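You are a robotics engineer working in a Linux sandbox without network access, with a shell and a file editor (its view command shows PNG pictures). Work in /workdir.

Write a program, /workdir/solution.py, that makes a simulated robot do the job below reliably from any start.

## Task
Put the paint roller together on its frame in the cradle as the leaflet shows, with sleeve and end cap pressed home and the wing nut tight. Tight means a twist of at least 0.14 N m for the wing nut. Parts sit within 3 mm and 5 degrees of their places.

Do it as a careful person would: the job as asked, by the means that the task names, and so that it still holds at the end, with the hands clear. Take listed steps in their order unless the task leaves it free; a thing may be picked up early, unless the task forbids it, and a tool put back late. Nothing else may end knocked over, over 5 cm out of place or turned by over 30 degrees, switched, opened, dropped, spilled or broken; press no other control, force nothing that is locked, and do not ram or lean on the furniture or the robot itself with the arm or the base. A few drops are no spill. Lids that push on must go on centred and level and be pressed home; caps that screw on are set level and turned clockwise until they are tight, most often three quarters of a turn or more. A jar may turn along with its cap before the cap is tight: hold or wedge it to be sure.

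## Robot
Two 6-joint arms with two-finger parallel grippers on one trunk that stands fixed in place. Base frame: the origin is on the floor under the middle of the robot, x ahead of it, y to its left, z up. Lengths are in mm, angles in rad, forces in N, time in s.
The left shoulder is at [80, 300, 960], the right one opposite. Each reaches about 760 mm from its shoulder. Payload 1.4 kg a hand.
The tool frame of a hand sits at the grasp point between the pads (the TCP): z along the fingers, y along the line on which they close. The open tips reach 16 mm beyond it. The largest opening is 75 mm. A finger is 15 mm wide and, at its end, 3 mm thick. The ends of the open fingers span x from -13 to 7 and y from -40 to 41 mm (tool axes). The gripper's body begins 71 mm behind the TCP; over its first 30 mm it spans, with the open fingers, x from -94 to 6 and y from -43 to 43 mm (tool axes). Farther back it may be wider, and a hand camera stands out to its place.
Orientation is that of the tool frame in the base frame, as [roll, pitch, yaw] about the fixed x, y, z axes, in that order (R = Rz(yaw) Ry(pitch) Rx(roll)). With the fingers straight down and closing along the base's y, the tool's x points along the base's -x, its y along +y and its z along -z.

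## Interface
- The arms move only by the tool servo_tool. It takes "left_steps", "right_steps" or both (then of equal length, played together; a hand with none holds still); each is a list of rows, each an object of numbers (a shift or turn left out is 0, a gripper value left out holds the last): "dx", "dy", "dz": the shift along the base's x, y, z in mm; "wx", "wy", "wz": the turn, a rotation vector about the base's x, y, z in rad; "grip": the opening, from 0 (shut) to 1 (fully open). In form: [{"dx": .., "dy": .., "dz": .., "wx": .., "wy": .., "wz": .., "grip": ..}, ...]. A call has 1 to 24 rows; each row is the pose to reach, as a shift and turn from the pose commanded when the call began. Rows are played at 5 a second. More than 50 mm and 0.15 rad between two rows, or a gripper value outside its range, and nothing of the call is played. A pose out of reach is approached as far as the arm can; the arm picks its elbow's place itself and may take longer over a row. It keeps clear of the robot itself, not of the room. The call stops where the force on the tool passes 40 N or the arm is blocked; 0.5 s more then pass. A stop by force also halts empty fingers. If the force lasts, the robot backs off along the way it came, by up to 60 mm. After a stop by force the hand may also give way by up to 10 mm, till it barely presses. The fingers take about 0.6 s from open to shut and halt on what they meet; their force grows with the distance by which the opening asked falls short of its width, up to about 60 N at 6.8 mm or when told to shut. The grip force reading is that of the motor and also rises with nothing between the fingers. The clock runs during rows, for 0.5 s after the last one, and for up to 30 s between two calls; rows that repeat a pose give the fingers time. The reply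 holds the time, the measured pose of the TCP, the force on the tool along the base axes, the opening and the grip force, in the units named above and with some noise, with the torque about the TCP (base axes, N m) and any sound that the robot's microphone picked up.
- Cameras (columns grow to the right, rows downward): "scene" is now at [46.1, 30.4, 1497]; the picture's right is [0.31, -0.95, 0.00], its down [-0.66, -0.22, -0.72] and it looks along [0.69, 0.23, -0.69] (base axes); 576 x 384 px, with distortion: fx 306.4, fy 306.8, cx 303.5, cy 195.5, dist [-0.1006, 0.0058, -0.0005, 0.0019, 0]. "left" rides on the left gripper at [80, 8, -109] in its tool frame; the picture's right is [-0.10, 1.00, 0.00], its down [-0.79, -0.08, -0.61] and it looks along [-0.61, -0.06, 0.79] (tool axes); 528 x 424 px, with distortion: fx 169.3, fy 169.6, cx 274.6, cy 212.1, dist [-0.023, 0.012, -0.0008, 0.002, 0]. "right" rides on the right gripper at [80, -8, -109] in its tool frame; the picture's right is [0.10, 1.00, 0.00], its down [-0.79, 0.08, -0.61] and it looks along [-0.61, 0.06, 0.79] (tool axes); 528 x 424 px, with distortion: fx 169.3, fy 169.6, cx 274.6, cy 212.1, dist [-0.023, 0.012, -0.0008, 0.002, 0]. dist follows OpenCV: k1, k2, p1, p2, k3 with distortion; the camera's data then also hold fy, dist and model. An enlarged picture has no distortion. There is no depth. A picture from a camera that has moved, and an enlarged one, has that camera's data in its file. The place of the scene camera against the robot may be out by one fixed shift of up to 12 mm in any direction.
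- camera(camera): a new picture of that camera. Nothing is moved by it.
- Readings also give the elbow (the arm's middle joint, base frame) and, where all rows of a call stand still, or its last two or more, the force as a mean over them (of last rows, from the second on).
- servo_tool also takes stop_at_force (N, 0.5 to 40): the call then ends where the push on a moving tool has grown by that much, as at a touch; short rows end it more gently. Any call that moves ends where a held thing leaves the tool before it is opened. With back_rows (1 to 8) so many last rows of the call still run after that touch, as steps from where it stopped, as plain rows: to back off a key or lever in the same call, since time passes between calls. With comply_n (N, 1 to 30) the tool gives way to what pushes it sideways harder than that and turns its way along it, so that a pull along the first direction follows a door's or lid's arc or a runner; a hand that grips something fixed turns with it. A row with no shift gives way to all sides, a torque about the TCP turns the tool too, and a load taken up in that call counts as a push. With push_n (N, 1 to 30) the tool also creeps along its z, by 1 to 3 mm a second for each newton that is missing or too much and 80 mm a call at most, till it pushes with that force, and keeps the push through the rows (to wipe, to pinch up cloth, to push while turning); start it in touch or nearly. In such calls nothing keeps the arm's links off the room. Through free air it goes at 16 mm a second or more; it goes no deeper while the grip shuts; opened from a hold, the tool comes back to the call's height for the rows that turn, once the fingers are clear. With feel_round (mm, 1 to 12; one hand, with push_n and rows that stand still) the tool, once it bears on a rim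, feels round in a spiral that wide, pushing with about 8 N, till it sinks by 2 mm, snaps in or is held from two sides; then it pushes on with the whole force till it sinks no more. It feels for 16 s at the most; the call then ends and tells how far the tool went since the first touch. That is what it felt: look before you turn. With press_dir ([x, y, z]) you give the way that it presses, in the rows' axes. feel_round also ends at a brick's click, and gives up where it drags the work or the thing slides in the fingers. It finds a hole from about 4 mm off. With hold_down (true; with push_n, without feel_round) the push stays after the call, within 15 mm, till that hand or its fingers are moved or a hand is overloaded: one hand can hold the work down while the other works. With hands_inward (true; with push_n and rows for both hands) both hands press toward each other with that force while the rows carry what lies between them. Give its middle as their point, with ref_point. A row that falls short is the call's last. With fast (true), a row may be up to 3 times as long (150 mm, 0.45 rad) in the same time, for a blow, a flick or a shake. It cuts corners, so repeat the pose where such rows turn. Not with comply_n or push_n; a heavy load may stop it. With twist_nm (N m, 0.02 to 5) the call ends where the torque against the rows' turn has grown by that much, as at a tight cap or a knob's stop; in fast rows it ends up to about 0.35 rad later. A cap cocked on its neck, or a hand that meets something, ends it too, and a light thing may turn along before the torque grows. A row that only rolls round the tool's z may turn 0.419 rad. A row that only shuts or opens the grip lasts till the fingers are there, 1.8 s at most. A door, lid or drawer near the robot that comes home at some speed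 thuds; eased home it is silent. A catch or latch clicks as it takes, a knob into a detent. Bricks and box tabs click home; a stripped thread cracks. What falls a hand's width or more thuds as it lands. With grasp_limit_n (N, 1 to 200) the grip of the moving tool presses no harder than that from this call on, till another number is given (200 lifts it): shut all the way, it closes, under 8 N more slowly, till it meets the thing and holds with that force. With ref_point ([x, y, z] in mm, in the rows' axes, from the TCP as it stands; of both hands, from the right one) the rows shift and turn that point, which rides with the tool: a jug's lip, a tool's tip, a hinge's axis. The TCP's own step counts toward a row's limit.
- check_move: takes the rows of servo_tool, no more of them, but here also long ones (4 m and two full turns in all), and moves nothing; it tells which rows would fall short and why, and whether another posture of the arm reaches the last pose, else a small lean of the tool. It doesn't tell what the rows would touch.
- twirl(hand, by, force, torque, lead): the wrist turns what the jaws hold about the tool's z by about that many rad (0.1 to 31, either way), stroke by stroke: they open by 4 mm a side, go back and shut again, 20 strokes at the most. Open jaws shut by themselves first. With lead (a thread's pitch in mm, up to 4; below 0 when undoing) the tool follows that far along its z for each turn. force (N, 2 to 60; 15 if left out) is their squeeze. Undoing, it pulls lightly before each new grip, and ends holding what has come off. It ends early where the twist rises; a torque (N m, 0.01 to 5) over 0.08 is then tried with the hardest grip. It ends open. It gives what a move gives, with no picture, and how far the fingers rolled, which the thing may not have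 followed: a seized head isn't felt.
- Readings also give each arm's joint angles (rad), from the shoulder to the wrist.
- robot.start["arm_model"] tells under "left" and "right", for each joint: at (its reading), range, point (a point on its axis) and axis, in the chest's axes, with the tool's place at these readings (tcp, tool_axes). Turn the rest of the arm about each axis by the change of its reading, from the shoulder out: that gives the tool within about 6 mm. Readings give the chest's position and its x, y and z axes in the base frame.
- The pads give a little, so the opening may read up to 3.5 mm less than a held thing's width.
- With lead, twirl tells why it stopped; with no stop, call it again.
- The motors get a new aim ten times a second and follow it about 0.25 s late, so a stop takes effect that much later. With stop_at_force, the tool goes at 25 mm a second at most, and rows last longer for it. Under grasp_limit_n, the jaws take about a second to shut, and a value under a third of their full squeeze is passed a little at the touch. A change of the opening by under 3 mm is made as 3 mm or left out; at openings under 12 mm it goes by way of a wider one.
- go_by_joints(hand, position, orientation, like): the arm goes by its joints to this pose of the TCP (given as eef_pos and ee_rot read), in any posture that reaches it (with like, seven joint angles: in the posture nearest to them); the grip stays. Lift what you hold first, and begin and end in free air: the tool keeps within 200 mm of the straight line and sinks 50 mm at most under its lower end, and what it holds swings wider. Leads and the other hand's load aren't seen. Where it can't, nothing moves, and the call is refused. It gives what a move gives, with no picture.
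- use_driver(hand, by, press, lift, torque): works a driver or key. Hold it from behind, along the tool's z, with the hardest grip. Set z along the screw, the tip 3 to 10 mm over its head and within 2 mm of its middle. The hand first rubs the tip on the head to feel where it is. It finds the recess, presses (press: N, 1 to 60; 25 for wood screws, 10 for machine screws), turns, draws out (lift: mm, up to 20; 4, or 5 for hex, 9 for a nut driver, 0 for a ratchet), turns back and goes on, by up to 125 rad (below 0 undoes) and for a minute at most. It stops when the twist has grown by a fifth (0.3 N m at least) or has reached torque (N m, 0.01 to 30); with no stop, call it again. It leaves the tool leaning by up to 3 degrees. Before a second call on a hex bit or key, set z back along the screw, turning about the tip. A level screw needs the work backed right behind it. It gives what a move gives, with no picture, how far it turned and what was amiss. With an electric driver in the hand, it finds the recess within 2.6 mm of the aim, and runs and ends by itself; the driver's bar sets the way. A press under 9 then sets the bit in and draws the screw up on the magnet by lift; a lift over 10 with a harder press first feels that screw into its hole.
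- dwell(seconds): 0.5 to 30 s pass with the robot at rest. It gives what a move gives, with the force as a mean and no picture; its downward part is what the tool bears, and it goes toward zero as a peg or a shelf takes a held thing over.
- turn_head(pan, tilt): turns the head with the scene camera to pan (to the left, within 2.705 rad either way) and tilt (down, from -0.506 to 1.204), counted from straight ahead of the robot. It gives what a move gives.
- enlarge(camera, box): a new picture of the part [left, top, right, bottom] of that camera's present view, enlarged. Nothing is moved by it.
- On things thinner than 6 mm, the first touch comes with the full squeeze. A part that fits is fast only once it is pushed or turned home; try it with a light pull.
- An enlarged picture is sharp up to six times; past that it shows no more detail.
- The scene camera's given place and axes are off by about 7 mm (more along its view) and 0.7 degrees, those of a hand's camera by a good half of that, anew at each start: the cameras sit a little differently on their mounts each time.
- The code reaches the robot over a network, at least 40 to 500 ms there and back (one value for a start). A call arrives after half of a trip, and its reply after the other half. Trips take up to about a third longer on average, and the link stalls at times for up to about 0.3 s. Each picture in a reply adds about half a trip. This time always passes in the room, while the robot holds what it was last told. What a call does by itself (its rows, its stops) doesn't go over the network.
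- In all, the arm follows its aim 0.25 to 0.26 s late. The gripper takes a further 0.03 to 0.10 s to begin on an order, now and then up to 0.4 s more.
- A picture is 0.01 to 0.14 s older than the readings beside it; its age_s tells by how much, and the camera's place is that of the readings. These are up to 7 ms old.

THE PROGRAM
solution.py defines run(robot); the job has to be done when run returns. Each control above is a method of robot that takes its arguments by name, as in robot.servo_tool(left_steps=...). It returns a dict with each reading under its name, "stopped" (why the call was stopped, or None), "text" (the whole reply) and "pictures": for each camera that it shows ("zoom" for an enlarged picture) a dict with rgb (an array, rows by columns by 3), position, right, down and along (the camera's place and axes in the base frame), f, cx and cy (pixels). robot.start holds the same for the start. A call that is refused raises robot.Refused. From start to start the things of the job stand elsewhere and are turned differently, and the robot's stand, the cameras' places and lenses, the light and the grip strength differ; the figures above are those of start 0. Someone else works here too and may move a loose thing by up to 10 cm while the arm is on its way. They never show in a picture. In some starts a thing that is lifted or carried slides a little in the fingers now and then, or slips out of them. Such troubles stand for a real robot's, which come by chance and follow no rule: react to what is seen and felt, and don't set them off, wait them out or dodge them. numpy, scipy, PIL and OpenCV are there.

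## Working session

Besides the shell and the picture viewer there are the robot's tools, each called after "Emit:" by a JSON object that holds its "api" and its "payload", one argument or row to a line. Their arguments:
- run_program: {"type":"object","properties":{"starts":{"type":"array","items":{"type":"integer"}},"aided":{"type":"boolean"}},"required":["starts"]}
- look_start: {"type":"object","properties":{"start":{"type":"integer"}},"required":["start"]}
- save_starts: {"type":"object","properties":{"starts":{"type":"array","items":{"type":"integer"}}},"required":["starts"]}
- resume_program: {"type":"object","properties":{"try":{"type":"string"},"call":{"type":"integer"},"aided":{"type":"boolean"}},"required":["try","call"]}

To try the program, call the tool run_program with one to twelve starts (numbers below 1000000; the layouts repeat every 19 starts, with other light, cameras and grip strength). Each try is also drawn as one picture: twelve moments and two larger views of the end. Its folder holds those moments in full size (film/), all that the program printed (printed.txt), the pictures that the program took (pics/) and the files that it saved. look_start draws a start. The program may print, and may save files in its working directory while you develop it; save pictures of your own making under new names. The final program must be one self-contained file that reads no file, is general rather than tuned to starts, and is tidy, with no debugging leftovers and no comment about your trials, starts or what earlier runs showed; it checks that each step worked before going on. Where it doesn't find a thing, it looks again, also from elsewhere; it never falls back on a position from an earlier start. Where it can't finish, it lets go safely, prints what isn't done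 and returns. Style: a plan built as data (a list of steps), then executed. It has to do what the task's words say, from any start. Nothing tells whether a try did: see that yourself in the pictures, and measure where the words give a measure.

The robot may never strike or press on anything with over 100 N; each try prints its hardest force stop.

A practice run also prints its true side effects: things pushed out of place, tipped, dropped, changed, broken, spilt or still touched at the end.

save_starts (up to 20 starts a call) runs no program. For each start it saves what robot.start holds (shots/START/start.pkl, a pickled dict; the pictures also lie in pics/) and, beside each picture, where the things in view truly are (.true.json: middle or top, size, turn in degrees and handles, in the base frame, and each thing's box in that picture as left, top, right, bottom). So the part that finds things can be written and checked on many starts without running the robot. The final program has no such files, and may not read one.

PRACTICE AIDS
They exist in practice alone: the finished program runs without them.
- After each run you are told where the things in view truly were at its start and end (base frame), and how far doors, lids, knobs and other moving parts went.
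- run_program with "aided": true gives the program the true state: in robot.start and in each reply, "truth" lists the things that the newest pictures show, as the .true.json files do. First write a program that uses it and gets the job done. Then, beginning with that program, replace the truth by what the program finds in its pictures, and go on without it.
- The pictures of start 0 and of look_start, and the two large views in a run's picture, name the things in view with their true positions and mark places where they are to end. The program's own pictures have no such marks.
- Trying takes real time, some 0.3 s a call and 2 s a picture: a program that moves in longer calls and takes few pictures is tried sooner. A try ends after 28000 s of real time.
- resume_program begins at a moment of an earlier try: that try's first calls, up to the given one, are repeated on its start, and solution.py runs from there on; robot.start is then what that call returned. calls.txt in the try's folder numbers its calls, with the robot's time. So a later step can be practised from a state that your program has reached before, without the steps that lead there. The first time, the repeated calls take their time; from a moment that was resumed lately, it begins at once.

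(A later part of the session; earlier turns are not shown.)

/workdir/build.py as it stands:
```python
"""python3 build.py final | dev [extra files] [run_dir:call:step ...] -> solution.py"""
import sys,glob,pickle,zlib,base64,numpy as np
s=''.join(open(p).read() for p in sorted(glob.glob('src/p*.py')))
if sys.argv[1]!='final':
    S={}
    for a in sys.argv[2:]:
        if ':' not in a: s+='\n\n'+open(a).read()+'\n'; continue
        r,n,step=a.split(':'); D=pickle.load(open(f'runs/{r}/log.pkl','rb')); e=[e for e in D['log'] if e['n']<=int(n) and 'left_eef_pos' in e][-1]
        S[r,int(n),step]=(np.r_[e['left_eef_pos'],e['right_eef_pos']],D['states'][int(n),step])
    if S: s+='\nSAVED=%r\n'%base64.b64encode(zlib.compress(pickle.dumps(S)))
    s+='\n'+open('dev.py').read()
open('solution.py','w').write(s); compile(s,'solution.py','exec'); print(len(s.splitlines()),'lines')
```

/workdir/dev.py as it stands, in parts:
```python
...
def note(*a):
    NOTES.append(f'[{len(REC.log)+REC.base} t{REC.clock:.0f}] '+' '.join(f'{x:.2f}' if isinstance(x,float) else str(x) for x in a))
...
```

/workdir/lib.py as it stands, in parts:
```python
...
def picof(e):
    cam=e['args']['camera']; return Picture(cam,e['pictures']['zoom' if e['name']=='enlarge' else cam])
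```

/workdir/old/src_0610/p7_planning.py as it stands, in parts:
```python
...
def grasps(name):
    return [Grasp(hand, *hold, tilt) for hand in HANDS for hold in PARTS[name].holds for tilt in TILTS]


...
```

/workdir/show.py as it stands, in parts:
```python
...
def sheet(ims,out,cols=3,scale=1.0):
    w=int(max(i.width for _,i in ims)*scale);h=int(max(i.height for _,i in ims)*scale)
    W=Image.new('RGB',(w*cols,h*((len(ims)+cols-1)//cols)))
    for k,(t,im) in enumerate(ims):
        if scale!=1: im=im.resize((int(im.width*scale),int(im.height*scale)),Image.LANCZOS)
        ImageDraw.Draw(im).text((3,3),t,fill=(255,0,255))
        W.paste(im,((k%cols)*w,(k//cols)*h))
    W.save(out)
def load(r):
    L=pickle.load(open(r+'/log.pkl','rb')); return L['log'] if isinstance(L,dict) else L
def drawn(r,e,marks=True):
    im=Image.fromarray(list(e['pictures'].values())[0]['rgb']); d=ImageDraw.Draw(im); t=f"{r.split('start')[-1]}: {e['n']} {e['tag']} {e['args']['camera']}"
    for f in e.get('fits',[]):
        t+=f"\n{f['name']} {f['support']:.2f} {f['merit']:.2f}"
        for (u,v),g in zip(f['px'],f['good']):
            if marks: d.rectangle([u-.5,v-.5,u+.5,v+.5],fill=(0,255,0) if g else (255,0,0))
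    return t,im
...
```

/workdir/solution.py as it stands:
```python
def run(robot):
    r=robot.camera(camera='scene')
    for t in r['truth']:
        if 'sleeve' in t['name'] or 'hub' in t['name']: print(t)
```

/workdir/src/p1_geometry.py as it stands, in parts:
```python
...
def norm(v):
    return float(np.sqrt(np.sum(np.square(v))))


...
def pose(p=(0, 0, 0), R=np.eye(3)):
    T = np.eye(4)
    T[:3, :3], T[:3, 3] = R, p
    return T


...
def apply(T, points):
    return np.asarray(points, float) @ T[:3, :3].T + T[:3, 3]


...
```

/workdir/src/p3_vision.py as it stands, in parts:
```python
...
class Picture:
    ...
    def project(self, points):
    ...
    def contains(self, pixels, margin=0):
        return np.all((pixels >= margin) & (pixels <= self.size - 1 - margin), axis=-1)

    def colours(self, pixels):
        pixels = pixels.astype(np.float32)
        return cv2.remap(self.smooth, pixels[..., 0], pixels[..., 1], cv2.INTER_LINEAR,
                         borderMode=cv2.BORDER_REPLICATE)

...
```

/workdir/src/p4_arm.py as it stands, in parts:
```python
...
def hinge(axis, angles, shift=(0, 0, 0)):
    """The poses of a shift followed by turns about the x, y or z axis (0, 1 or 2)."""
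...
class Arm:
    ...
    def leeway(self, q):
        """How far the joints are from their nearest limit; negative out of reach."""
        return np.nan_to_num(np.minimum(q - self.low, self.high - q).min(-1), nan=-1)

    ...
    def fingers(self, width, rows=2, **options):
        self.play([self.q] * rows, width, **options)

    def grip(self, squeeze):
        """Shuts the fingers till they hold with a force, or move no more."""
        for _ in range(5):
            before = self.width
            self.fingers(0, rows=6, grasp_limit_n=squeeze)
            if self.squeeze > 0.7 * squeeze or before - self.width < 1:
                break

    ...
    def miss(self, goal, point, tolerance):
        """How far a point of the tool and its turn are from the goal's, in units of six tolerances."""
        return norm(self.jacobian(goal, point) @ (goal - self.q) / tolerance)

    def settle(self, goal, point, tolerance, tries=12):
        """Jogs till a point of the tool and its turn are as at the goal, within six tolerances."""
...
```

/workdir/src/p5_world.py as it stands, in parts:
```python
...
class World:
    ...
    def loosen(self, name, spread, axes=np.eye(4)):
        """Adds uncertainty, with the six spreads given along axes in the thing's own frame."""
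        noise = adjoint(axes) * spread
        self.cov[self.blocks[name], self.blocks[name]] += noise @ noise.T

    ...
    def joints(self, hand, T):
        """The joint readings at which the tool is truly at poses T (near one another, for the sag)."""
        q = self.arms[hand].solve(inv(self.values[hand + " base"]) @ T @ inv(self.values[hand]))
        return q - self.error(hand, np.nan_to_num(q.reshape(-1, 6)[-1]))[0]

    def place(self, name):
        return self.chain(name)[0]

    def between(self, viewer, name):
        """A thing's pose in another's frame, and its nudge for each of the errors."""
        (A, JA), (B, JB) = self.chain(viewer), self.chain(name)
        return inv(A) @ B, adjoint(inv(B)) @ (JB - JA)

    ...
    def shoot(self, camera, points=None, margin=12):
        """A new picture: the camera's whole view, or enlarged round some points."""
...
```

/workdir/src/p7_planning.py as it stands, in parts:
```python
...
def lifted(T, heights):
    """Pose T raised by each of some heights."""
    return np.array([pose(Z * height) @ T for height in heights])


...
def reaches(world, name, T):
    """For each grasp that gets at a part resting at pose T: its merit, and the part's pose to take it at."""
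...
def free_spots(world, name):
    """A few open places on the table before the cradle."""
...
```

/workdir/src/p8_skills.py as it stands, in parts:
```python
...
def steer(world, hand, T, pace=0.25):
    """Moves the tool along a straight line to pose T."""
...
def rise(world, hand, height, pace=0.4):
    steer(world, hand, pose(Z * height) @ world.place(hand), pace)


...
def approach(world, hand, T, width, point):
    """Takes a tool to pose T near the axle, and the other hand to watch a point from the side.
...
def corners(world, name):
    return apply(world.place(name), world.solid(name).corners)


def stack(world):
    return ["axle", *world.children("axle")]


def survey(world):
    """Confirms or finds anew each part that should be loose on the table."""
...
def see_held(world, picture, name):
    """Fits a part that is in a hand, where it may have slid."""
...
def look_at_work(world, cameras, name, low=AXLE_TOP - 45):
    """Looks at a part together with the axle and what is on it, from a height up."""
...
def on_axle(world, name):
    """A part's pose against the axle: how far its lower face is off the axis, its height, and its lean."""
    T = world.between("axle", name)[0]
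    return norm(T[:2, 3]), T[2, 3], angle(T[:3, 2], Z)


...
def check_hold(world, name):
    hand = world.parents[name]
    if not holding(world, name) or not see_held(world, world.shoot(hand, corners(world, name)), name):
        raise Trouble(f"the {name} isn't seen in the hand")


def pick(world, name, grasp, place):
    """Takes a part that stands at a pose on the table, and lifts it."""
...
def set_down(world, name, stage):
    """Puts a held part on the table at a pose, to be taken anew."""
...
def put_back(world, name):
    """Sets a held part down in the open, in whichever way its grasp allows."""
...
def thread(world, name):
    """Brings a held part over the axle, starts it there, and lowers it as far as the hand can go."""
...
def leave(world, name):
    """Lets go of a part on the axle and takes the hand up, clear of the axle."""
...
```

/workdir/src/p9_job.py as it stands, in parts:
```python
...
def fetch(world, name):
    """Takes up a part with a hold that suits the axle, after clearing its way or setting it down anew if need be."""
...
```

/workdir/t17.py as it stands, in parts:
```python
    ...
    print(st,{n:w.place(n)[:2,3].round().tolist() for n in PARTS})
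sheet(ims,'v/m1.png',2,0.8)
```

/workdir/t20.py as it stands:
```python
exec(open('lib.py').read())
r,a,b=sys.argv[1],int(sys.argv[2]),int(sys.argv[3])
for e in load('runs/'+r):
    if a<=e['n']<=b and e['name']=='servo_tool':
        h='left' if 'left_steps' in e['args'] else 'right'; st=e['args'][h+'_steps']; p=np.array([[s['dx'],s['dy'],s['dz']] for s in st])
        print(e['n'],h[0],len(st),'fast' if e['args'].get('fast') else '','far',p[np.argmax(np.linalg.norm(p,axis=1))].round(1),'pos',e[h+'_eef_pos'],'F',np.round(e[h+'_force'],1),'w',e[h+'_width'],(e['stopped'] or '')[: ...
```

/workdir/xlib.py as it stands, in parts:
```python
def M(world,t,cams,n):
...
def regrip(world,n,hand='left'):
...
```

Emit:
{"api": "resume_program", "payload": {
  "try": "024_start31",
  "call": 267,
  "aided": true
}}

```text
start 31: the program ran to its end; ended at 429 s after 1 calls; force stops 0; side effects: none; picture: runs/038_start31/film.png
truly, at the start (base frame, mm): roller hub middle [543.0, 191.0, 752.0], turned 159.0 degrees; spacer tube middle [405.0, -122.0, 776.0], turned -15.0 degrees; brass bush middle [584.0, 55.0, 744.0], turned -179.0 degrees; roller sleeve middle [347.0, 230.0, 768.0], turned 1.0 degrees; roller end cap middle [379.0, 57.0, 753.0], turned -82.0 degrees; wing nut middle [358.0, 136.0, 749.0], turned 97.0 degrees; roller frame middle [510.0, -7.0, 846.0], turned -90.0 degrees; paint stirring stick middle [398.0, -590.0, 912.0], turned -93.0 degrees; paint roller leaflet middle [737.0, 64.0, 873.0], turned -83.0 degrees; desk fan speed dial middle [637.0, -492.0, 957.0], turned to 0.0 degrees (shut 0.0, open 120.0); top left paint counter drawer middle [526.0, -610.0, 779.0], slid to 0.0 (shut 0.0, open 475.0)
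truly, at the end (base frame, mm): roller hub middle [510.0, 96.0, 805.0], turned 138.0 degrees; brass bush middle [584.0, 55.0, 744.0], turned -179.0 degrees; roller sleeve middle [509.0, 96.0, 853.0], turned 158.0 degrees; roller end cap middle [509.0, 96.0, 904.0], turned -89.0 degrees; wing nut middle [358.0, 136.0, 749.0], turned 97.0 degrees; roller frame middle [510.0, -7.0, 846.0], turned -90.0 degrees; paint roller leaflet middle [737.0, 64.0, 873.0], turned -83.0 degrees
truly, parts that move: desk fan speed dial turns from 0 (shut) to 120 (open) degrees: 0 at the start, 0 to 0 on the way, 0 at the end; top left paint counter drawer slides from 0 (shut) to 475 (open) mm: 0 at the start, 0 to 0 on the way, 0 at the end
{'name': 'roller hub', 'centre': [510.0, 96.0, 805.0], 'size': [50.0, 48.0, 24.0], 'yaw': 138.0, 'tilt': 0, 'foot_top_z': [793.0, 817.0]}
{'name': 'roller sleeve', 'centre': [509.0, 96.0, 853.0], 'size': [56.0, 56.0, 100.0], 'yaw': 158.0, 'tilt': 0, 'foot_top_z': [803.0, 904.0]}
```

Emit:
{"api": "resume_program", "payload": {
  "try": "024_start34",
  "call": 412,
  "aided": true
}}

```text
start 34: the program ran to its end; ended at 572 s after 1 calls; force stops 0; side effects: none; picture: runs/039_start34/film.png
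truly, at the start (base frame, mm): roller hub middle [504.0, 219.0, 752.0], turned -134.0 degrees; spacer tube middle [500.0, -2.0, 776.0], turned 77.0 degrees; brass bush middle [491.0, -214.0, 744.0], turned -156.0 degrees; roller sleeve middle [505.0, 100.0, 768.0], turned 154.0 degrees; roller end cap middle [484.0, -127.0, 753.0], turned 61.0 degrees; wing nut middle [515.0, -57.0, 749.0], turned -169.0 degrees; roller frame middle [610.0, -157.0, 846.0], turned -90.0 degrees
truly, at the end (base frame, mm): roller hub middle [610.0, -55.0, 805.0], turned -159.0 degrees; brass bush middle [491.0, -214.0, 744.0], turned -156.0 degrees; roller sleeve middle [610.0, -55.0, 853.0], turned 142.0 degrees; roller end cap middle [610.0, -55.0, 902.0], turned 65.0 degrees; wing nut middle [515.0, -57.0, 749.0], turned -169.0 degrees; roller frame middle [610.0, -157.0, 846.0], turned -90.0 degrees; paint roller leaflet middle [850.0, -60.0, 873.0], turned -85.0 degrees
{'name': 'roller hub', 'centre': [610.0, -55.0, 805.0], 'size': [50.0, 48.0, 24.0], 'yaw': -159.0, 'tilt': 0, 'foot_top_z': [793.0, 817.0]}
{'name': 'roller sleeve', 'centre': [610.0, -55.0, 853.0], 'size': [56.0, 56.0, 100.0], 'yaw': 142.0, 'tilt': 180, 'foot_top_z': [803.0, 903.0]}
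```

```bash
cd /workdir && cat > t22.py <<'E'
from lib import *
from show import drawn
import matplotlib; matplotlib.use('Agg'); import matplotlib.pyplot as plt
fig,ax=plt.subplots(2,1,figsize=(14,8)); ims=[]; tops=[]
for k,s in enumerate((22,29,31,32,33,28,30,34,20,21)):
    r=f'runs/024_start{s}'; L=[e for e in load(r) if e['pictures'] and e['tag'] in('press sleeve','mount sleeve') and e['args']['camera']!='scene']
    C=[(e,f) for e in L for f in e['fits'] if f['name']=='sleeve' and f['support']>.7 and abs(f['nudge'][2])<5]
    full=[(e,f) for e,f in C if picof(e).contains(picof(e).project(apply(f['T'],SOLIDS['sleeve'].corners))).all()]
    e,f=full[-1]; p=picof(e); T=f['T']; eye=inv(T)[:3,3]; a0=np.arctan2(eye[1],eye[0])
    a=a0+np.linspace(-1,1,112); z=np.linspace(100,0,201)
    P=np.stack(np.broadcast_arrays(28.2*np.cos(a)[None],28.2*np.sin(a)[None],z[:,None]),-1)
    U=p.colours(p.project(apply(T,P))); ims.append((str(s),Image.fromarray(U.clip(0,255).astype(np.uint8))))
    b=np.median(np.log(U[...,2]/U[...,0]),1); ax[k//5].plot(z,b-np.median(b),label=str(s))
    e,f=min(C,key=lambda c:norm(c[1]['T'][:3,3])*1e-3-picof(c[0]).f[0]/norm(apply(c[1]['T'],Z*100))); tops.append((str(s),drawn(r,e,False)[1]))
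for a in ax: a.legend(); a.grid(); a.set_xticks(range(0,101,5))
fig.savefig('v/m1.png'); sheet(ims,'v/m2.png',5,2); sheet(tops,'v/m3.png',5,.6)
E
python3 t22.py
```

```text
Traceback (most recent call last):
  File "/workdir/t22.py", line 3, in <module>
    import matplotlib; matplotlib.use('Agg'); import matplotlib.pyplot as plt
    ^^^^^^^^^^^^^^^^^
ModuleNotFoundError: No module named 'matplotlib'
```

View /workdir/v/m1.png

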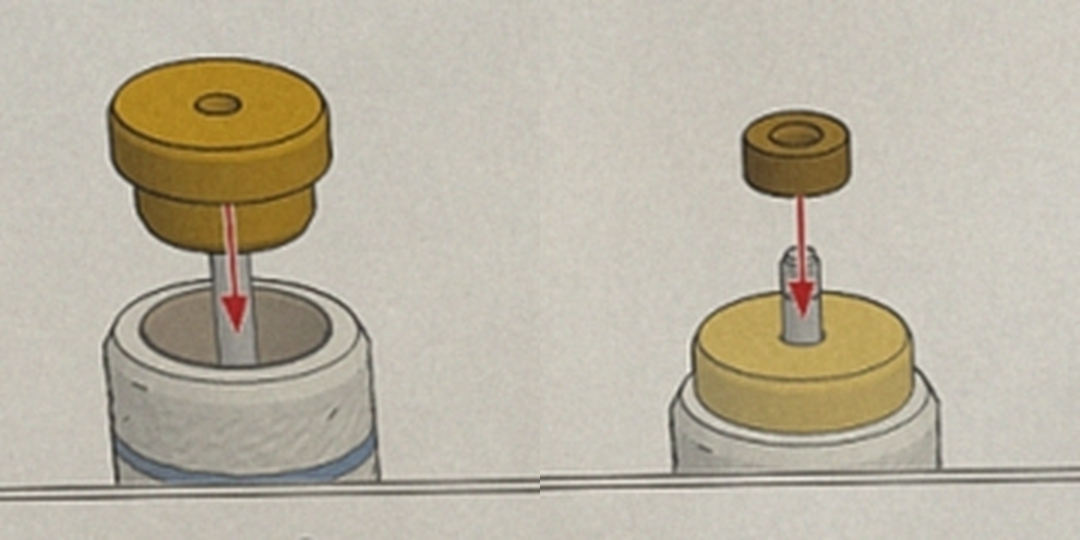

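View /workdir/v/m3.png

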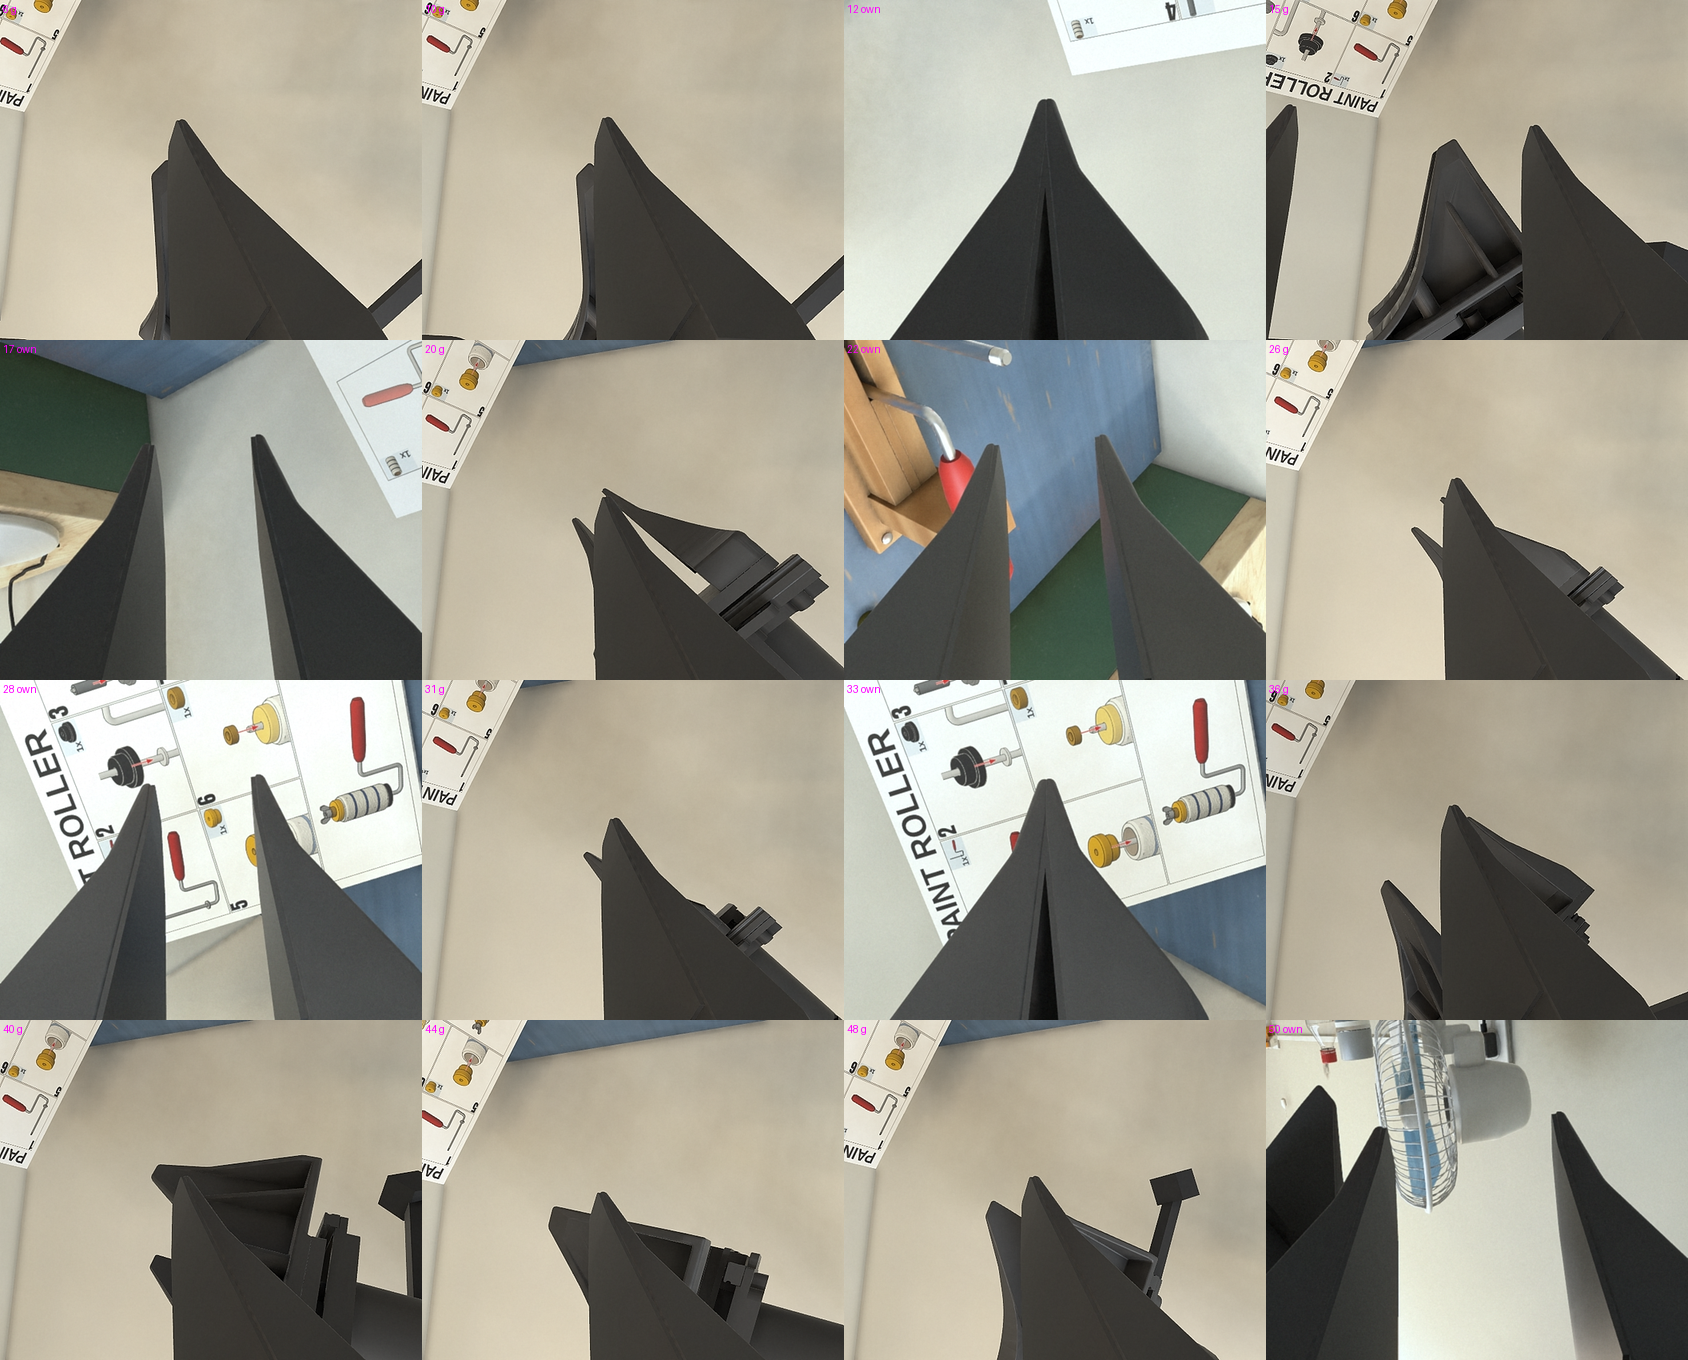

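```bash
cd /workdir && cat > t22.py <<'E'
from lib import *
from show import drawn
ims=[]; tops=[]
for k,s in enumerate((22,29,31,32,33,28,30,34,20,21)):
    r=f'runs/024_start{s}'; L=[e for e in load(r) if e['pictures'] and e['tag'] in('press sleeve','mount sleeve') and e['args']['camera']!='scene']
    C=[(e,f) for e in L for f in e['fits'] if f['name']=='sleeve' and f['support']>.7 and abs(f['nudge'][2])<5]
    full=[(e,f) for e,f in C if picof(e).contains(picof(e).project(apply(f['T'],SOLIDS['sleeve'].corners))).all()]
    e,f=full[-1]; p=picof(e); T=f['T']; eye=inv(T)[:3,3]; a0=np.arctan2(eye[1],eye[0])
    a=a0+np.linspace(-1,1,112); z=np.linspace(100,0,201)
    P=np.stack(np.broadcast_arrays(28.2*np.cos(a)[None],28.2*np.sin(a)[None],z[:,None]),-1)
    U=p.colours(p.project(apply(T,P))); ims.append((str(s),Image.fromarray(U.clip(0,255).astype(np.uint8))))
    b=np.median(np.log(U[...,2]/U[...,0]),1); b=np.maximum(b-np.median(b)-.05,0)
    c=[(z*b)[m].sum()/b[m].sum() for m in [abs(z-z0)<8 for z0 in (25,50,75)]]; print(s,np.array(c),np.diff(c))
    e,f=min(C,key=lambda c:-picof(c[0]).f[0]/norm(apply(c[1]['T'],Z*100))); tops.append((str(s),drawn(r,e,False)[1]))
sheet(ims,'v/m2.png',5,2); sheet(tops,'v/m3.png',5,.6)
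E
python3 t22.py
```

```text
22 [24.45 50.39 76.33] [25.93 25.95]
29 [24.27 50.3  76.23] [26.03 25.93]
31 [24.16 50.17 76.19] [26.01 26.02]
32 [24.14 50.13 76.2 ] [25.99 26.07]
33 [24.26 50.22 76.19] [25.96 25.97]
28 [24.25 50.26 76.12] [26.   25.86]
30 [24.32 50.35 76.27] [26.03 25.92]
34 [24.25 50.42 76.55] [26.17 26.14]
20 [24.31 50.28 76.2 ] [25.97 25.92]
21 [24.2  50.16 76.16] [25.95 26.  ]
```

View /workdir/v/m3.png

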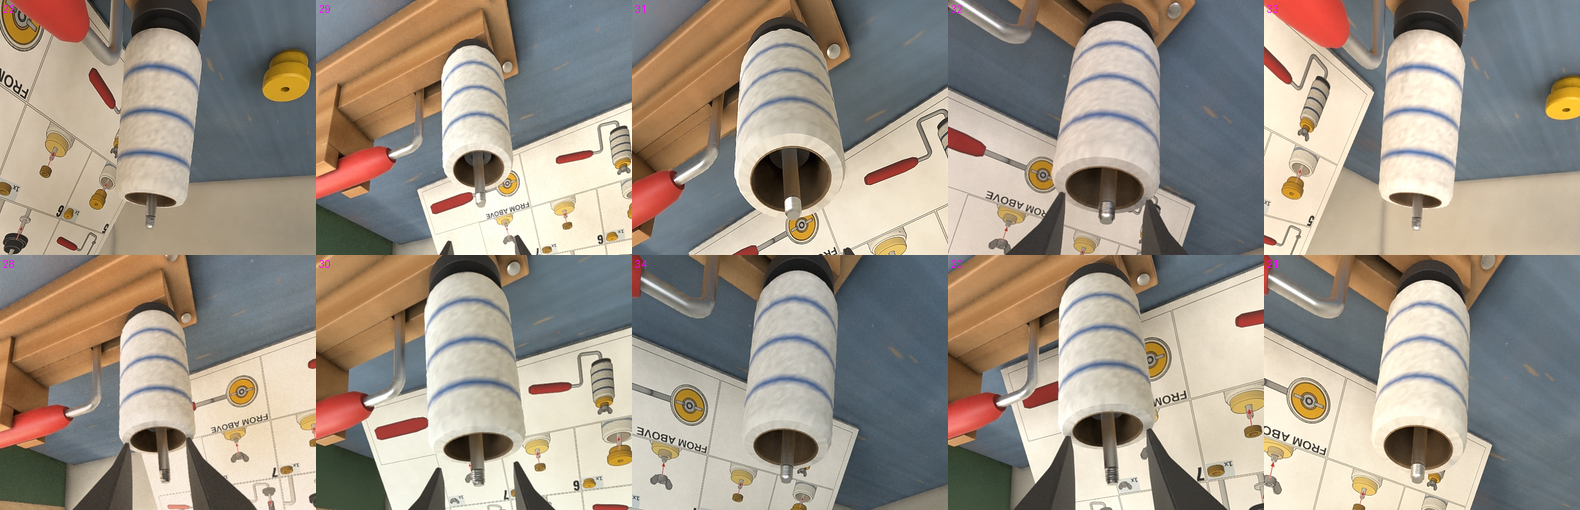

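```bash
cd /workdir && cat > t22.py <<'E'
from lib import *
ims=[]
for k,s in enumerate((22,29,31,32,33,28,30,34,20,21)):
    r=f'runs/024_start{s}'; L=[e for e in load(r) if e['pictures'] and e['tag'] in('press sleeve','mount sleeve') and e['args']['camera']!='scene']
    C=[(e,f) for e in L for f in e['fits'] if f['name']=='sleeve' and f['support']>.7 and abs(f['nudge'][2])<5]
    full=[(e,f) for e,f in C if picof(e).contains(picof(e).project(apply(f['T'],SOLIDS['sleeve'].corners))).all()]
    e,f=full[-1]; p=picof(e); T=f['T']; eye=inv(T)[:3,3]; a0=np.arctan2(eye[1],eye[0])
    a=a0+np.linspace(-1.1,1.1,124); z=np.linspace(100,0,201)
    P=np.stack(np.broadcast_arrays(28.2*np.cos(a)[None],28.2*np.sin(a)[None],z[:,None]),-1)
    U=np.log(p.colours(p.project(apply(T,P)))[...,2]+5); U=U-np.median(U,1,keepdims=True); U=U-cv2.GaussianBlur(U,(0,0),14)
    ims.append((str(s),Image.fromarray((128+2000*U).clip(0,255).astype(np.uint8)).convert('RGB')))
sheet(ims,'v/m2.png',5,2)
E
python3 t22.py
```

```text
(no output)
```

View /workdir/v/m2.png

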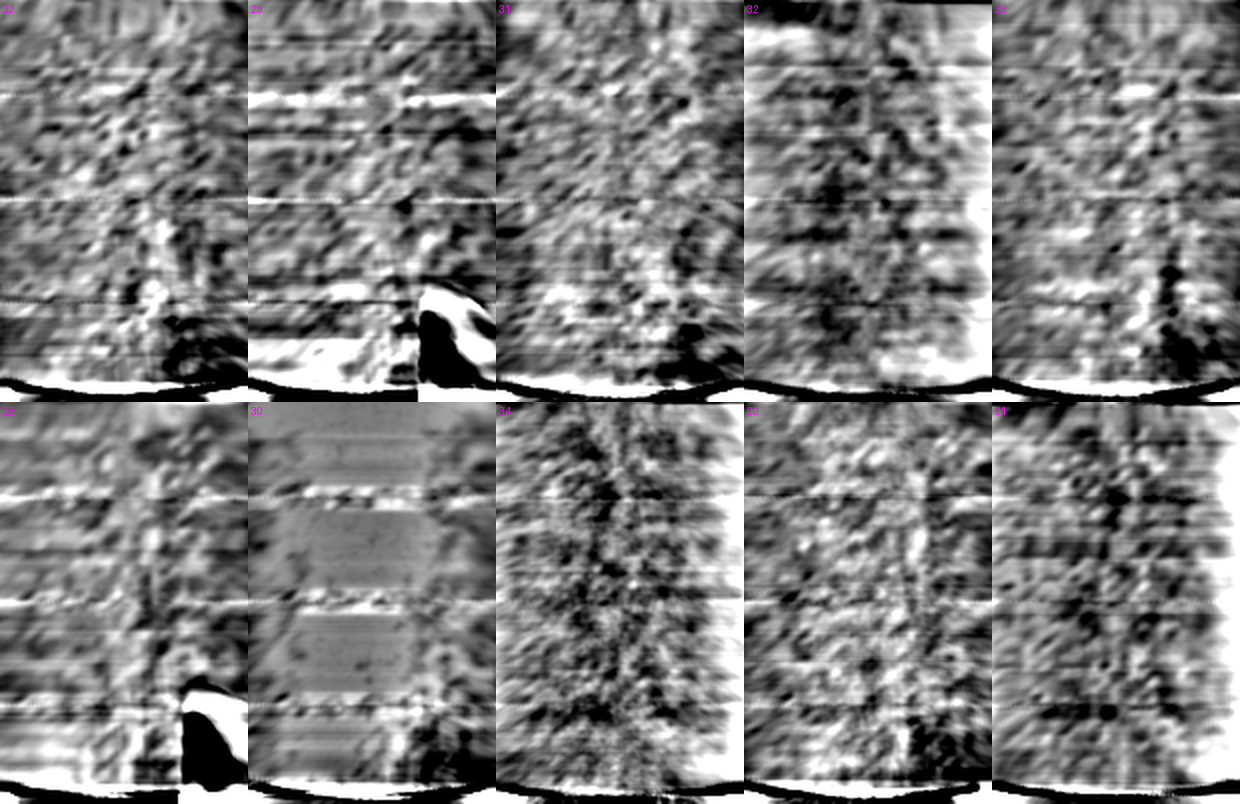

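```bash
cd /workdir && cat > x9.py <<'E'
def resumed(world,*a):
    n='end cap'; PARTS[n].snug=24
    fetch(world,n); cams=thread(world,n); leave(world,n)
    world.values[n][2,3]=PARTS[n].seat+11
    M(world,'dry',cams[::-1],n); M(world,'dry',cams[::-1],n)
    g,cams=regrip(world,n,cams[0]); world.put(n,g.hand,world.between(g.hand,n)[0],[1,1,1,.02,.02,.02]); world.grasps[n]=g
    rise(world,g.hand,50,0.2); look_at_work(world,cams,'sleeve',50); note('### sleeve',on_axle(world,'sleeve')[1]-PARTS['sleeve'].seat)
    put_back(world,n); world.parents[n]=None
    n='sleeve'; world.put('end cap','axle',pose(Z*400),np.zeros(6))
    g,cams=regrip(world,n); world.put(n,g.hand,world.between(g.hand,n)[0],[1,1,1,.02,.02,.02])
    rise(world,g.hand,40,0.2); world.shoot(cams[1]); world.shoot('scene'); note('###',REC.truth['roller hub'],REC.truth['roller sleeve'])
E
python3 build.py dev xlib.py x9.py 036_start30:166:press
```

```text
2035 lines
```

Emit:
{"api": "resume_program", "payload": {
  "try": "036_start30",
  "call": 166,
  "aided": true
}}

```text
start 30: the program ran to its end; ended at 347 s after 74 calls; force stops 1, the hardest at 40 N; side effects: none; picture: runs/040_start30/film.png
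truly, at the start (base frame, mm): roller hub middle [445.0, 103.0, 752.0], turned -52.0 degrees; spacer tube middle [577.0, 375.0, 776.0], turned -83.0 degrees; brass bush middle [524.0, 163.0, 744.0], turned 123.0 degrees; roller sleeve middle [552.0, 260.0, 768.0], turned -21.0 degrees; roller end cap middle [439.0, -41.0, 753.0], turned 114.0 degrees; wing nut middle [529.0, -67.0, 749.0], turned -1.0 degrees; paint stirring stick middle [498.0, -590.0, 912.0], turned -93.0 degrees; roller frame middle [610.0, -7.0, 846.0], turned -90.0 degrees
truly, at the end (base frame, mm): roller hub middle [610.0, 95.0, 805.0], turned -54.0 degrees; spacer tube middle [610.0, 96.0, 853.0], turned -102.0 degrees; brass bush middle [524.0, 163.0, 744.0], turned 123.0 degrees; roller sleeve middle [605.0, 99.0, 863.0], turned 172.0 degrees; roller end cap middle [439.0, 70.0, 753.0], turned 117.0 degrees; wing nut middle [529.0, -67.0, 749.0], turned -1.0 degrees; roller frame middle [610.0, -7.0, 846.0], turned -90.0 degrees; paint roller leaflet middle [849.0, 44.0, 873.0], turned -95.0 degrees
    self.play([self.q] * rows, width, **options)
    ~~~~~~~~~^^^^^^^^^^^^^^^^^^^^^^^^^^^^^^^^^^^
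  File "solution.py", line 621, in play
    raise Stopped(reply["stopped"])
<run_path>.Stopped: stopped in row 2 (left hand): the force on the tool passed its limit at 40 N (the readings are from after the stop); the commanded pose is now the measured one

calls 74 pics 33 clock 346.6 real 99
```

```bash
cd /workdir; grep -hE '###|STOP|SOUND|TROUBLE|Error|> |measure' runs/040_*/notes.txt | cut -c1-330
```

```text
[166 t0] > survey ()
[169 t267] > pick (end cap,l/22.5/44,T[447. -45. 740.])
[182 t285] > thread (end cap)
[207 t313] > leave (end cap)
[211 t316] ### dry end cap 11.00 (0.3/0.3) sleeve 9.67 (0.9/0.8) hub -0.14 (0.8/0.8) rel [ 5.75 -5.39] [ 3.86 -3.49] handz 1031.29 F [-2.0, -0.4, -0.3] w 74.90
[213 t316] ### dry end cap 11.00 (0.4/0.3) sleeve 9.69 (0.9/0.8) hub -0.04 (0.8/0.8) rel [ 5.48 -4.62] [ 3.66 -3.05] handz 1031.28 F [-2.0, -0.4, -0.3] w 74.90
[218 t320] ### before end cap 11.00 (0.0/0.3) sleeve 9.97 (0.0/0.8) hub 0.18 (0.0/0.6) rel [ 5.   -4.41] [ 3.37 -2.94] handz 979.19 F [4.2, -1.4, 0.5] w 68.30
[231 t333] ### gripped end cap 11.00 (0.4/0.3) sleeve 9.54 (0.6/0.8) hub 0.01 (0.8/0.7) rel [ 3.83 -3.68] [ 2.71 -2.44] handz 932.63 F [0.9, -0.2, 0.2] w 43.60
[234 t336] ### sleeve 9.72
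[234 t336] > put_back (end cap)
[234 t336] > set_down (end cap,T[451.  65. 740.])
[240 t347] STOP stopped in row 2 (left hand): the force on the tool passed its limit at 40 N (the readings are from after the stop); the commanded pose is now the measured one
[240 t347] TROUBLE stopped in row 2 (left hand): the force on the tool passed its limit at 40 N (the readings are from after the stop); the commanded pose is now the measured one
<run_path>.Stopped: stopped in row 2 (left hand): the force on the tool passed its limit at 40 N (the readings are from after the stop); the commanded pose is now the measured one
```

```bash
cd /workdir && python3 show.py 'runs/040_start30' '204-240' v/m2.png 4 0.7 '[0,1,2,3,6,7,-6,-5,-4,-3,-2,-1]' x 2>/dev/null || python3 show.py 'runs/040_start30' '205-211,216-218,230-240' v/m2.png 4 0.7 : x; python3 t20.py 040_start30 233 241 2>&1 | cut -c1-200
```

```text
235 l 13  far [-168.3  -30.6 -167.2] pos [438.0, 76.0, 823.0] F [1.3 0.2 0.5] w 43.6 
238 l 9  far [ -4.5  -0.7 -68.3] pos [431.8, 75.3, 752.6] F [0.5 0.2 1.7] w 43.6 
239 l 7  far [ -8.3   8.7 -16.9] pos [432.4, 75.6, 748.3] F [-1.1  1.3  4.6] w 43.6 
240 l 3  far [ 9.6 -5.3 15.7] pos [432.0, 77.6, 746.1] F [-3.   2.5  4.1] w 67.3 stopped in row 2 (left hand): the force on the too
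```

View /workdir/v/m2.png

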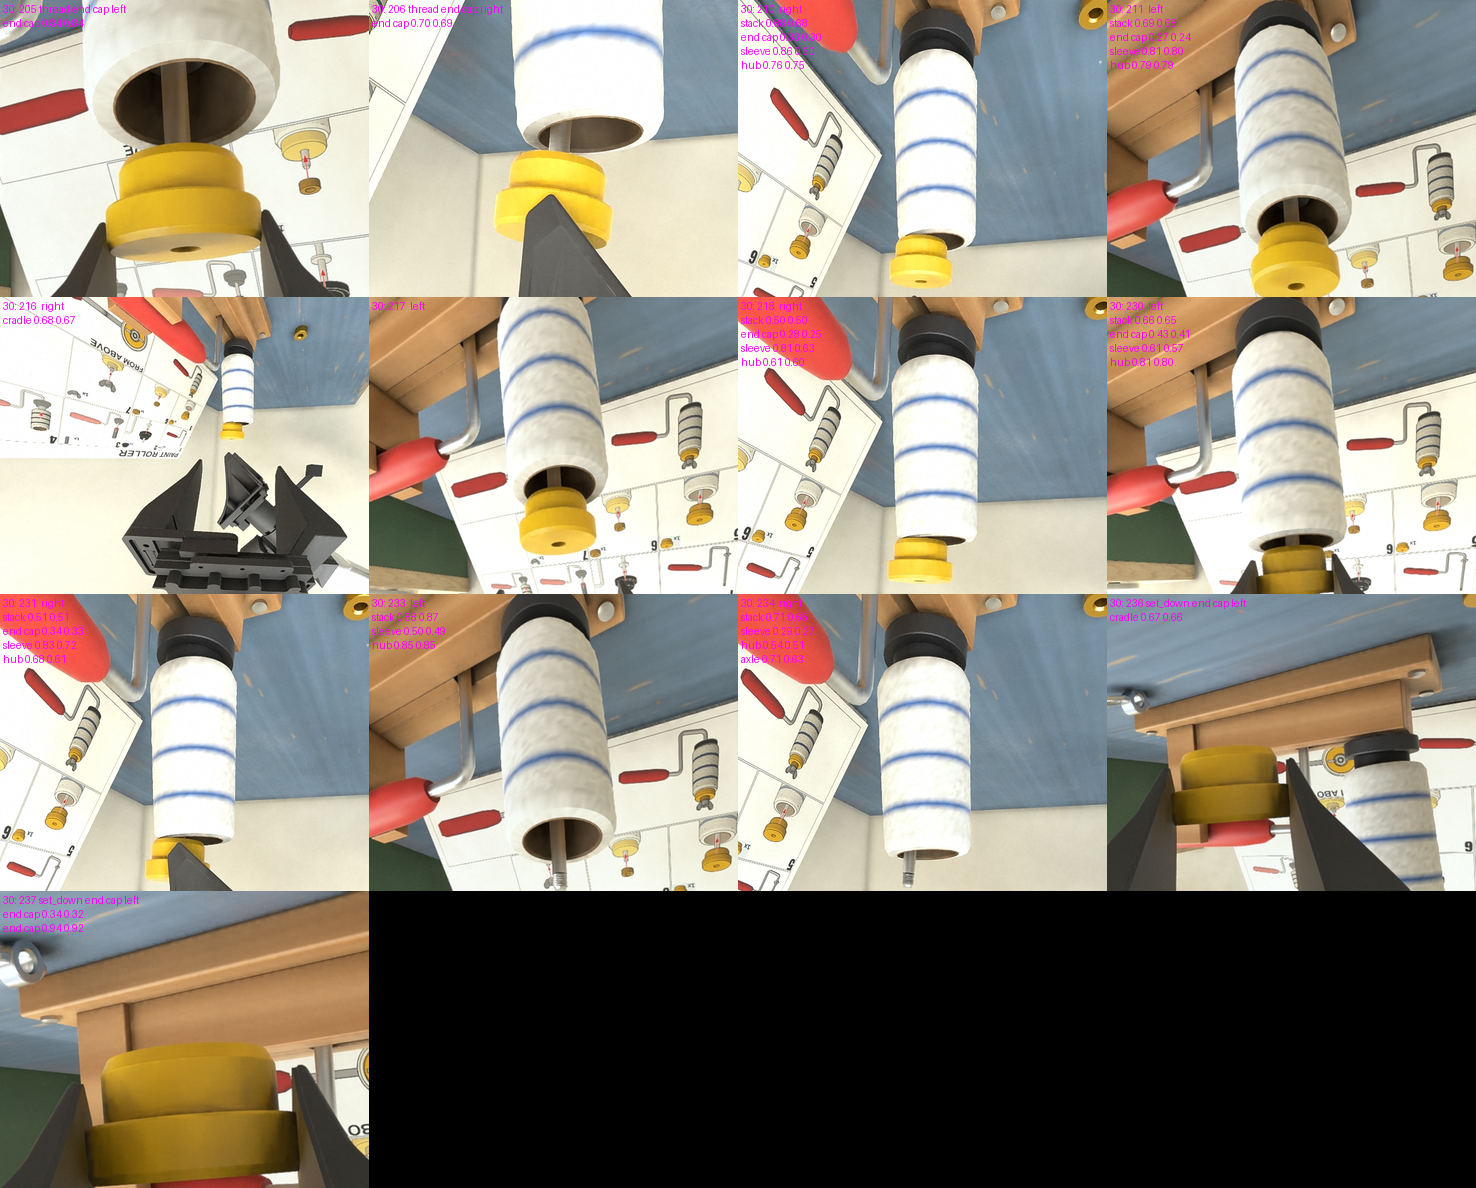

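```bash
cd /workdir && cat > x9.py <<'E'
def stand(world,n):
    takes=reaches(world,n,world.place(n)); plans=[]
    for spot in free_spots(world,n):
        puts=reaches(world,n,pose(spot))
        plans+=[(min(puts[g][0],takes[g][0]),g,puts[g][1]) for g in puts.keys()&takes.keys()]
        if plans: break
    _,g,stage=max(plans,key=lambda p:p[0]); pick(world,n,g,takes[g][1]); set_down(world,n,stage); survey(world)
def dry(world):
    n='end cap'; fetch(world,n); g=world.grasps[n]; hand=g.hand; arm=world.arms[hand]
    hs=np.arange(-90,91,5)*DEG
    qs=world.joints(hand,pose(world.place('sleeve')[:3,3])@hinge(2,hs)[:,None]@lifted(g.tool,[86,130]))
    heading=hs[np.argmax(np.minimum(arm.leeway(qs).min(1),.2)-.1*np.nan_to_num(np.abs(qs[:,-1,4:]).sum(1)))]
    def base():
        T=world.place('sleeve'); return pose(apply(T,Z*50)-Z*50)
    goal=lambda h: base()@pose(Z*h,rot(Z*heading))@inv(world.values[n])
    cams=approach(world,hand,goal(130),None,apply(base(),Z*100))
    def look():
        for c in cams:
            p=world.shoot(c,np.vstack([corners(world,n),corners(world,'sleeve')])); world.see(p,'sleeve')
            see_held(world,p,n) if world.parents[n]==hand else world.see(p,n)
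        T=inv(base())@world.place(n); note('###',T[:3,3]-86*Z,T[:2,2]/DEG,[(f['name'],round(f['support'],2)) for e in REC.log[-2:] for f in e['fits']])
    look(); steer(world,hand,goal(108)); tol=np.array([1,1,2,.025,.025,.1])
    for _ in range(4):
        look(); q=world.joints(hand,goal(104))
        if arm.miss(q,world.values[n][:3,3],tol)<1.2: break
        arm.settle(q,world.values[n][:3,3],tol)
    steer(world,hand,goal(94),0.12); world.loosen('sleeve',[2,2,0,0.01,0.01,0]); look()
    arm.fingers(g.hold.opening,rows=3)
    world.put(n,None,base()@pose(Z*87),[1.5,1.5,2,.02,.02,0]); world.loosen('sleeve',[1,1,0,0.01,0.01,0]); look(); look()
    note('### truth',REC.truth.get('roller sleeve'),REC.truth.get('roller end cap'))
    arm.settle(world.joints(hand,base()@pose(Z*88,rot(Z*heading))@g.tool),11*Z,[1.6,1.6,1.2,.03,.03,.1])
    arm.grip(25); world.put(n,hand,world.between(hand,n)[0],[2,1,2,.03,.06,.03],g.hold.point); rise(world,hand,45,.2); check_hold(world,n); put_back(world,n)
def resumed(world,*a):
    global alike
    n='sleeve'; survey(world); T=world.place(n); old=alike
    if T[1,2]<0: world.values[n]=world.values[n]@pose(Z*100)@FLIP
    alike=lambda name,T: T@hinge(2,np.arange(0,360,10)*DEG) if name==n else old(name,T)
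    stand(world,n); dry(world)
E
python3 build.py dev xlib.py x9.py 024_start30:125:mount
```

```text
2062 lines
```

Emit:
{"api": "resume_program", "payload": {
  "try": "024_start30",
  "call": 125,
  "aided": true
}}

```text
start 30: the program ran to its end; ended at 314 s after 86 calls; force stops 0; side effects: none; picture: runs/041_start30/film.png
truly, at the start (base frame, mm): roller hub middle [445.0, 103.0, 752.0], turned -52.0 degrees; spacer tube middle [577.0, 375.0, 776.0], turned -83.0 degrees; brass bush middle [524.0, 163.0, 744.0], turned 123.0 degrees; roller sleeve middle [552.0, 260.0, 768.0], turned -21.0 degrees; roller end cap middle [439.0, -41.0, 753.0], turned 114.0 degrees; wing nut middle [529.0, -67.0, 749.0], turned -1.0 degrees; paint stirring stick middle [498.0, -590.0, 912.0], turned -93.0 degrees; roller frame middle [610.0, -7.0, 846.0], turned -90.0 degrees
truly, at the end (base frame, mm): roller hub middle [610.0, 95.0, 805.0], turned -54.0 degrees; spacer tube middle [609.0, 95.0, 853.0], turned -112.0 degrees; brass bush middle [524.0, 163.0, 744.0], turned 123.0 degrees; roller sleeve middle [442.0, 286.0, 790.0], turned -150.0 degrees; roller end cap middle [378.0, 238.0, 753.0], turned 7.0 degrees; wing nut middle [529.0, -67.0, 749.0], turned -1.0 degrees; roller frame middle [610.0, -7.0, 846.0], turned -90.0 degrees
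calls 86 pics 31 clock 313.6 real 110
```

```bash
cd /workdir; grep -hE '###|STOP|SOUND|TROUBLE|Error|> |measure' runs/041_*/notes.txt | cut -c1-400
```

```text
[125 t0] > survey ()
[128 t210] > pick (sleeve,l/60/60,T[544. 210. 768.])
[140 t226] > set_down (sleeve,T[451. 275. 740.])
[148 t241] > survey ()
[151 t244] > survey ()
[152 t244] > pick (end cap,l/22.5/44,T[447. -45. 740.])
[168 t271] ### [-1.99  0.12 40.16] [ 2.05 -0.04] [('sleeve', 0.83), ('end cap', 0.33), ('end cap', 0.85), ('sleeve', 0.76), ('end cap', 0.72)]
[171 t274] ### [-3.31  0.2  19.98] [ 1.08 -0.11] [('sleeve', 0.81), ('end cap', 0.87), ('sleeve', 0.83), ('end cap', 0.7)]
[180 t282] ### [-0.47  0.44 19.19] [0.45 0.01] [('sleeve', 0.8), ('end cap', 0.86), ('sleeve', 0.81), ('end cap', 0.71)]
[183 t284] ### [-0.95  0.31  6.83] [0.34 0.02] [('sleeve', 0.82), ('end cap', 0.89), ('sleeve', 0.84), ('end cap', 0.78)]
[186 t286] ### [0.47 0.15 1.26] [0.15 0.07] [('sleeve', 0.78), ('end cap', 0.89), ('sleeve', 0.84), ('end cap', 0.83)]
[188 t286] ### [0.49 0.18 1.28] [0.14 0.06] [('sleeve', 0.83), ('end cap', 0.89), ('sleeve', 0.86), ('end cap', 0.8)]
[188 t286] ### truth {'name': 'roller sleeve', 'centre': [439.0, 278.0, 790.0], 'size': [56.0, 56.0, 100.0], 'yaw': -161.0, 'tilt': 0, 'foot_top_z': [740.0, 840.0]} {'name': 'roller end cap', 'centre': [439.0, 278.0, 840.0], 'size': [46.0, 44.0, 26.0], 'yaw': 139.0, 'tilt': 0, 'foot_top_z': [827.0, 853.0]}
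[192 t292] > put_back (end cap)
[192 t292] > set_down (end cap,T[451.  65. 740.])
```

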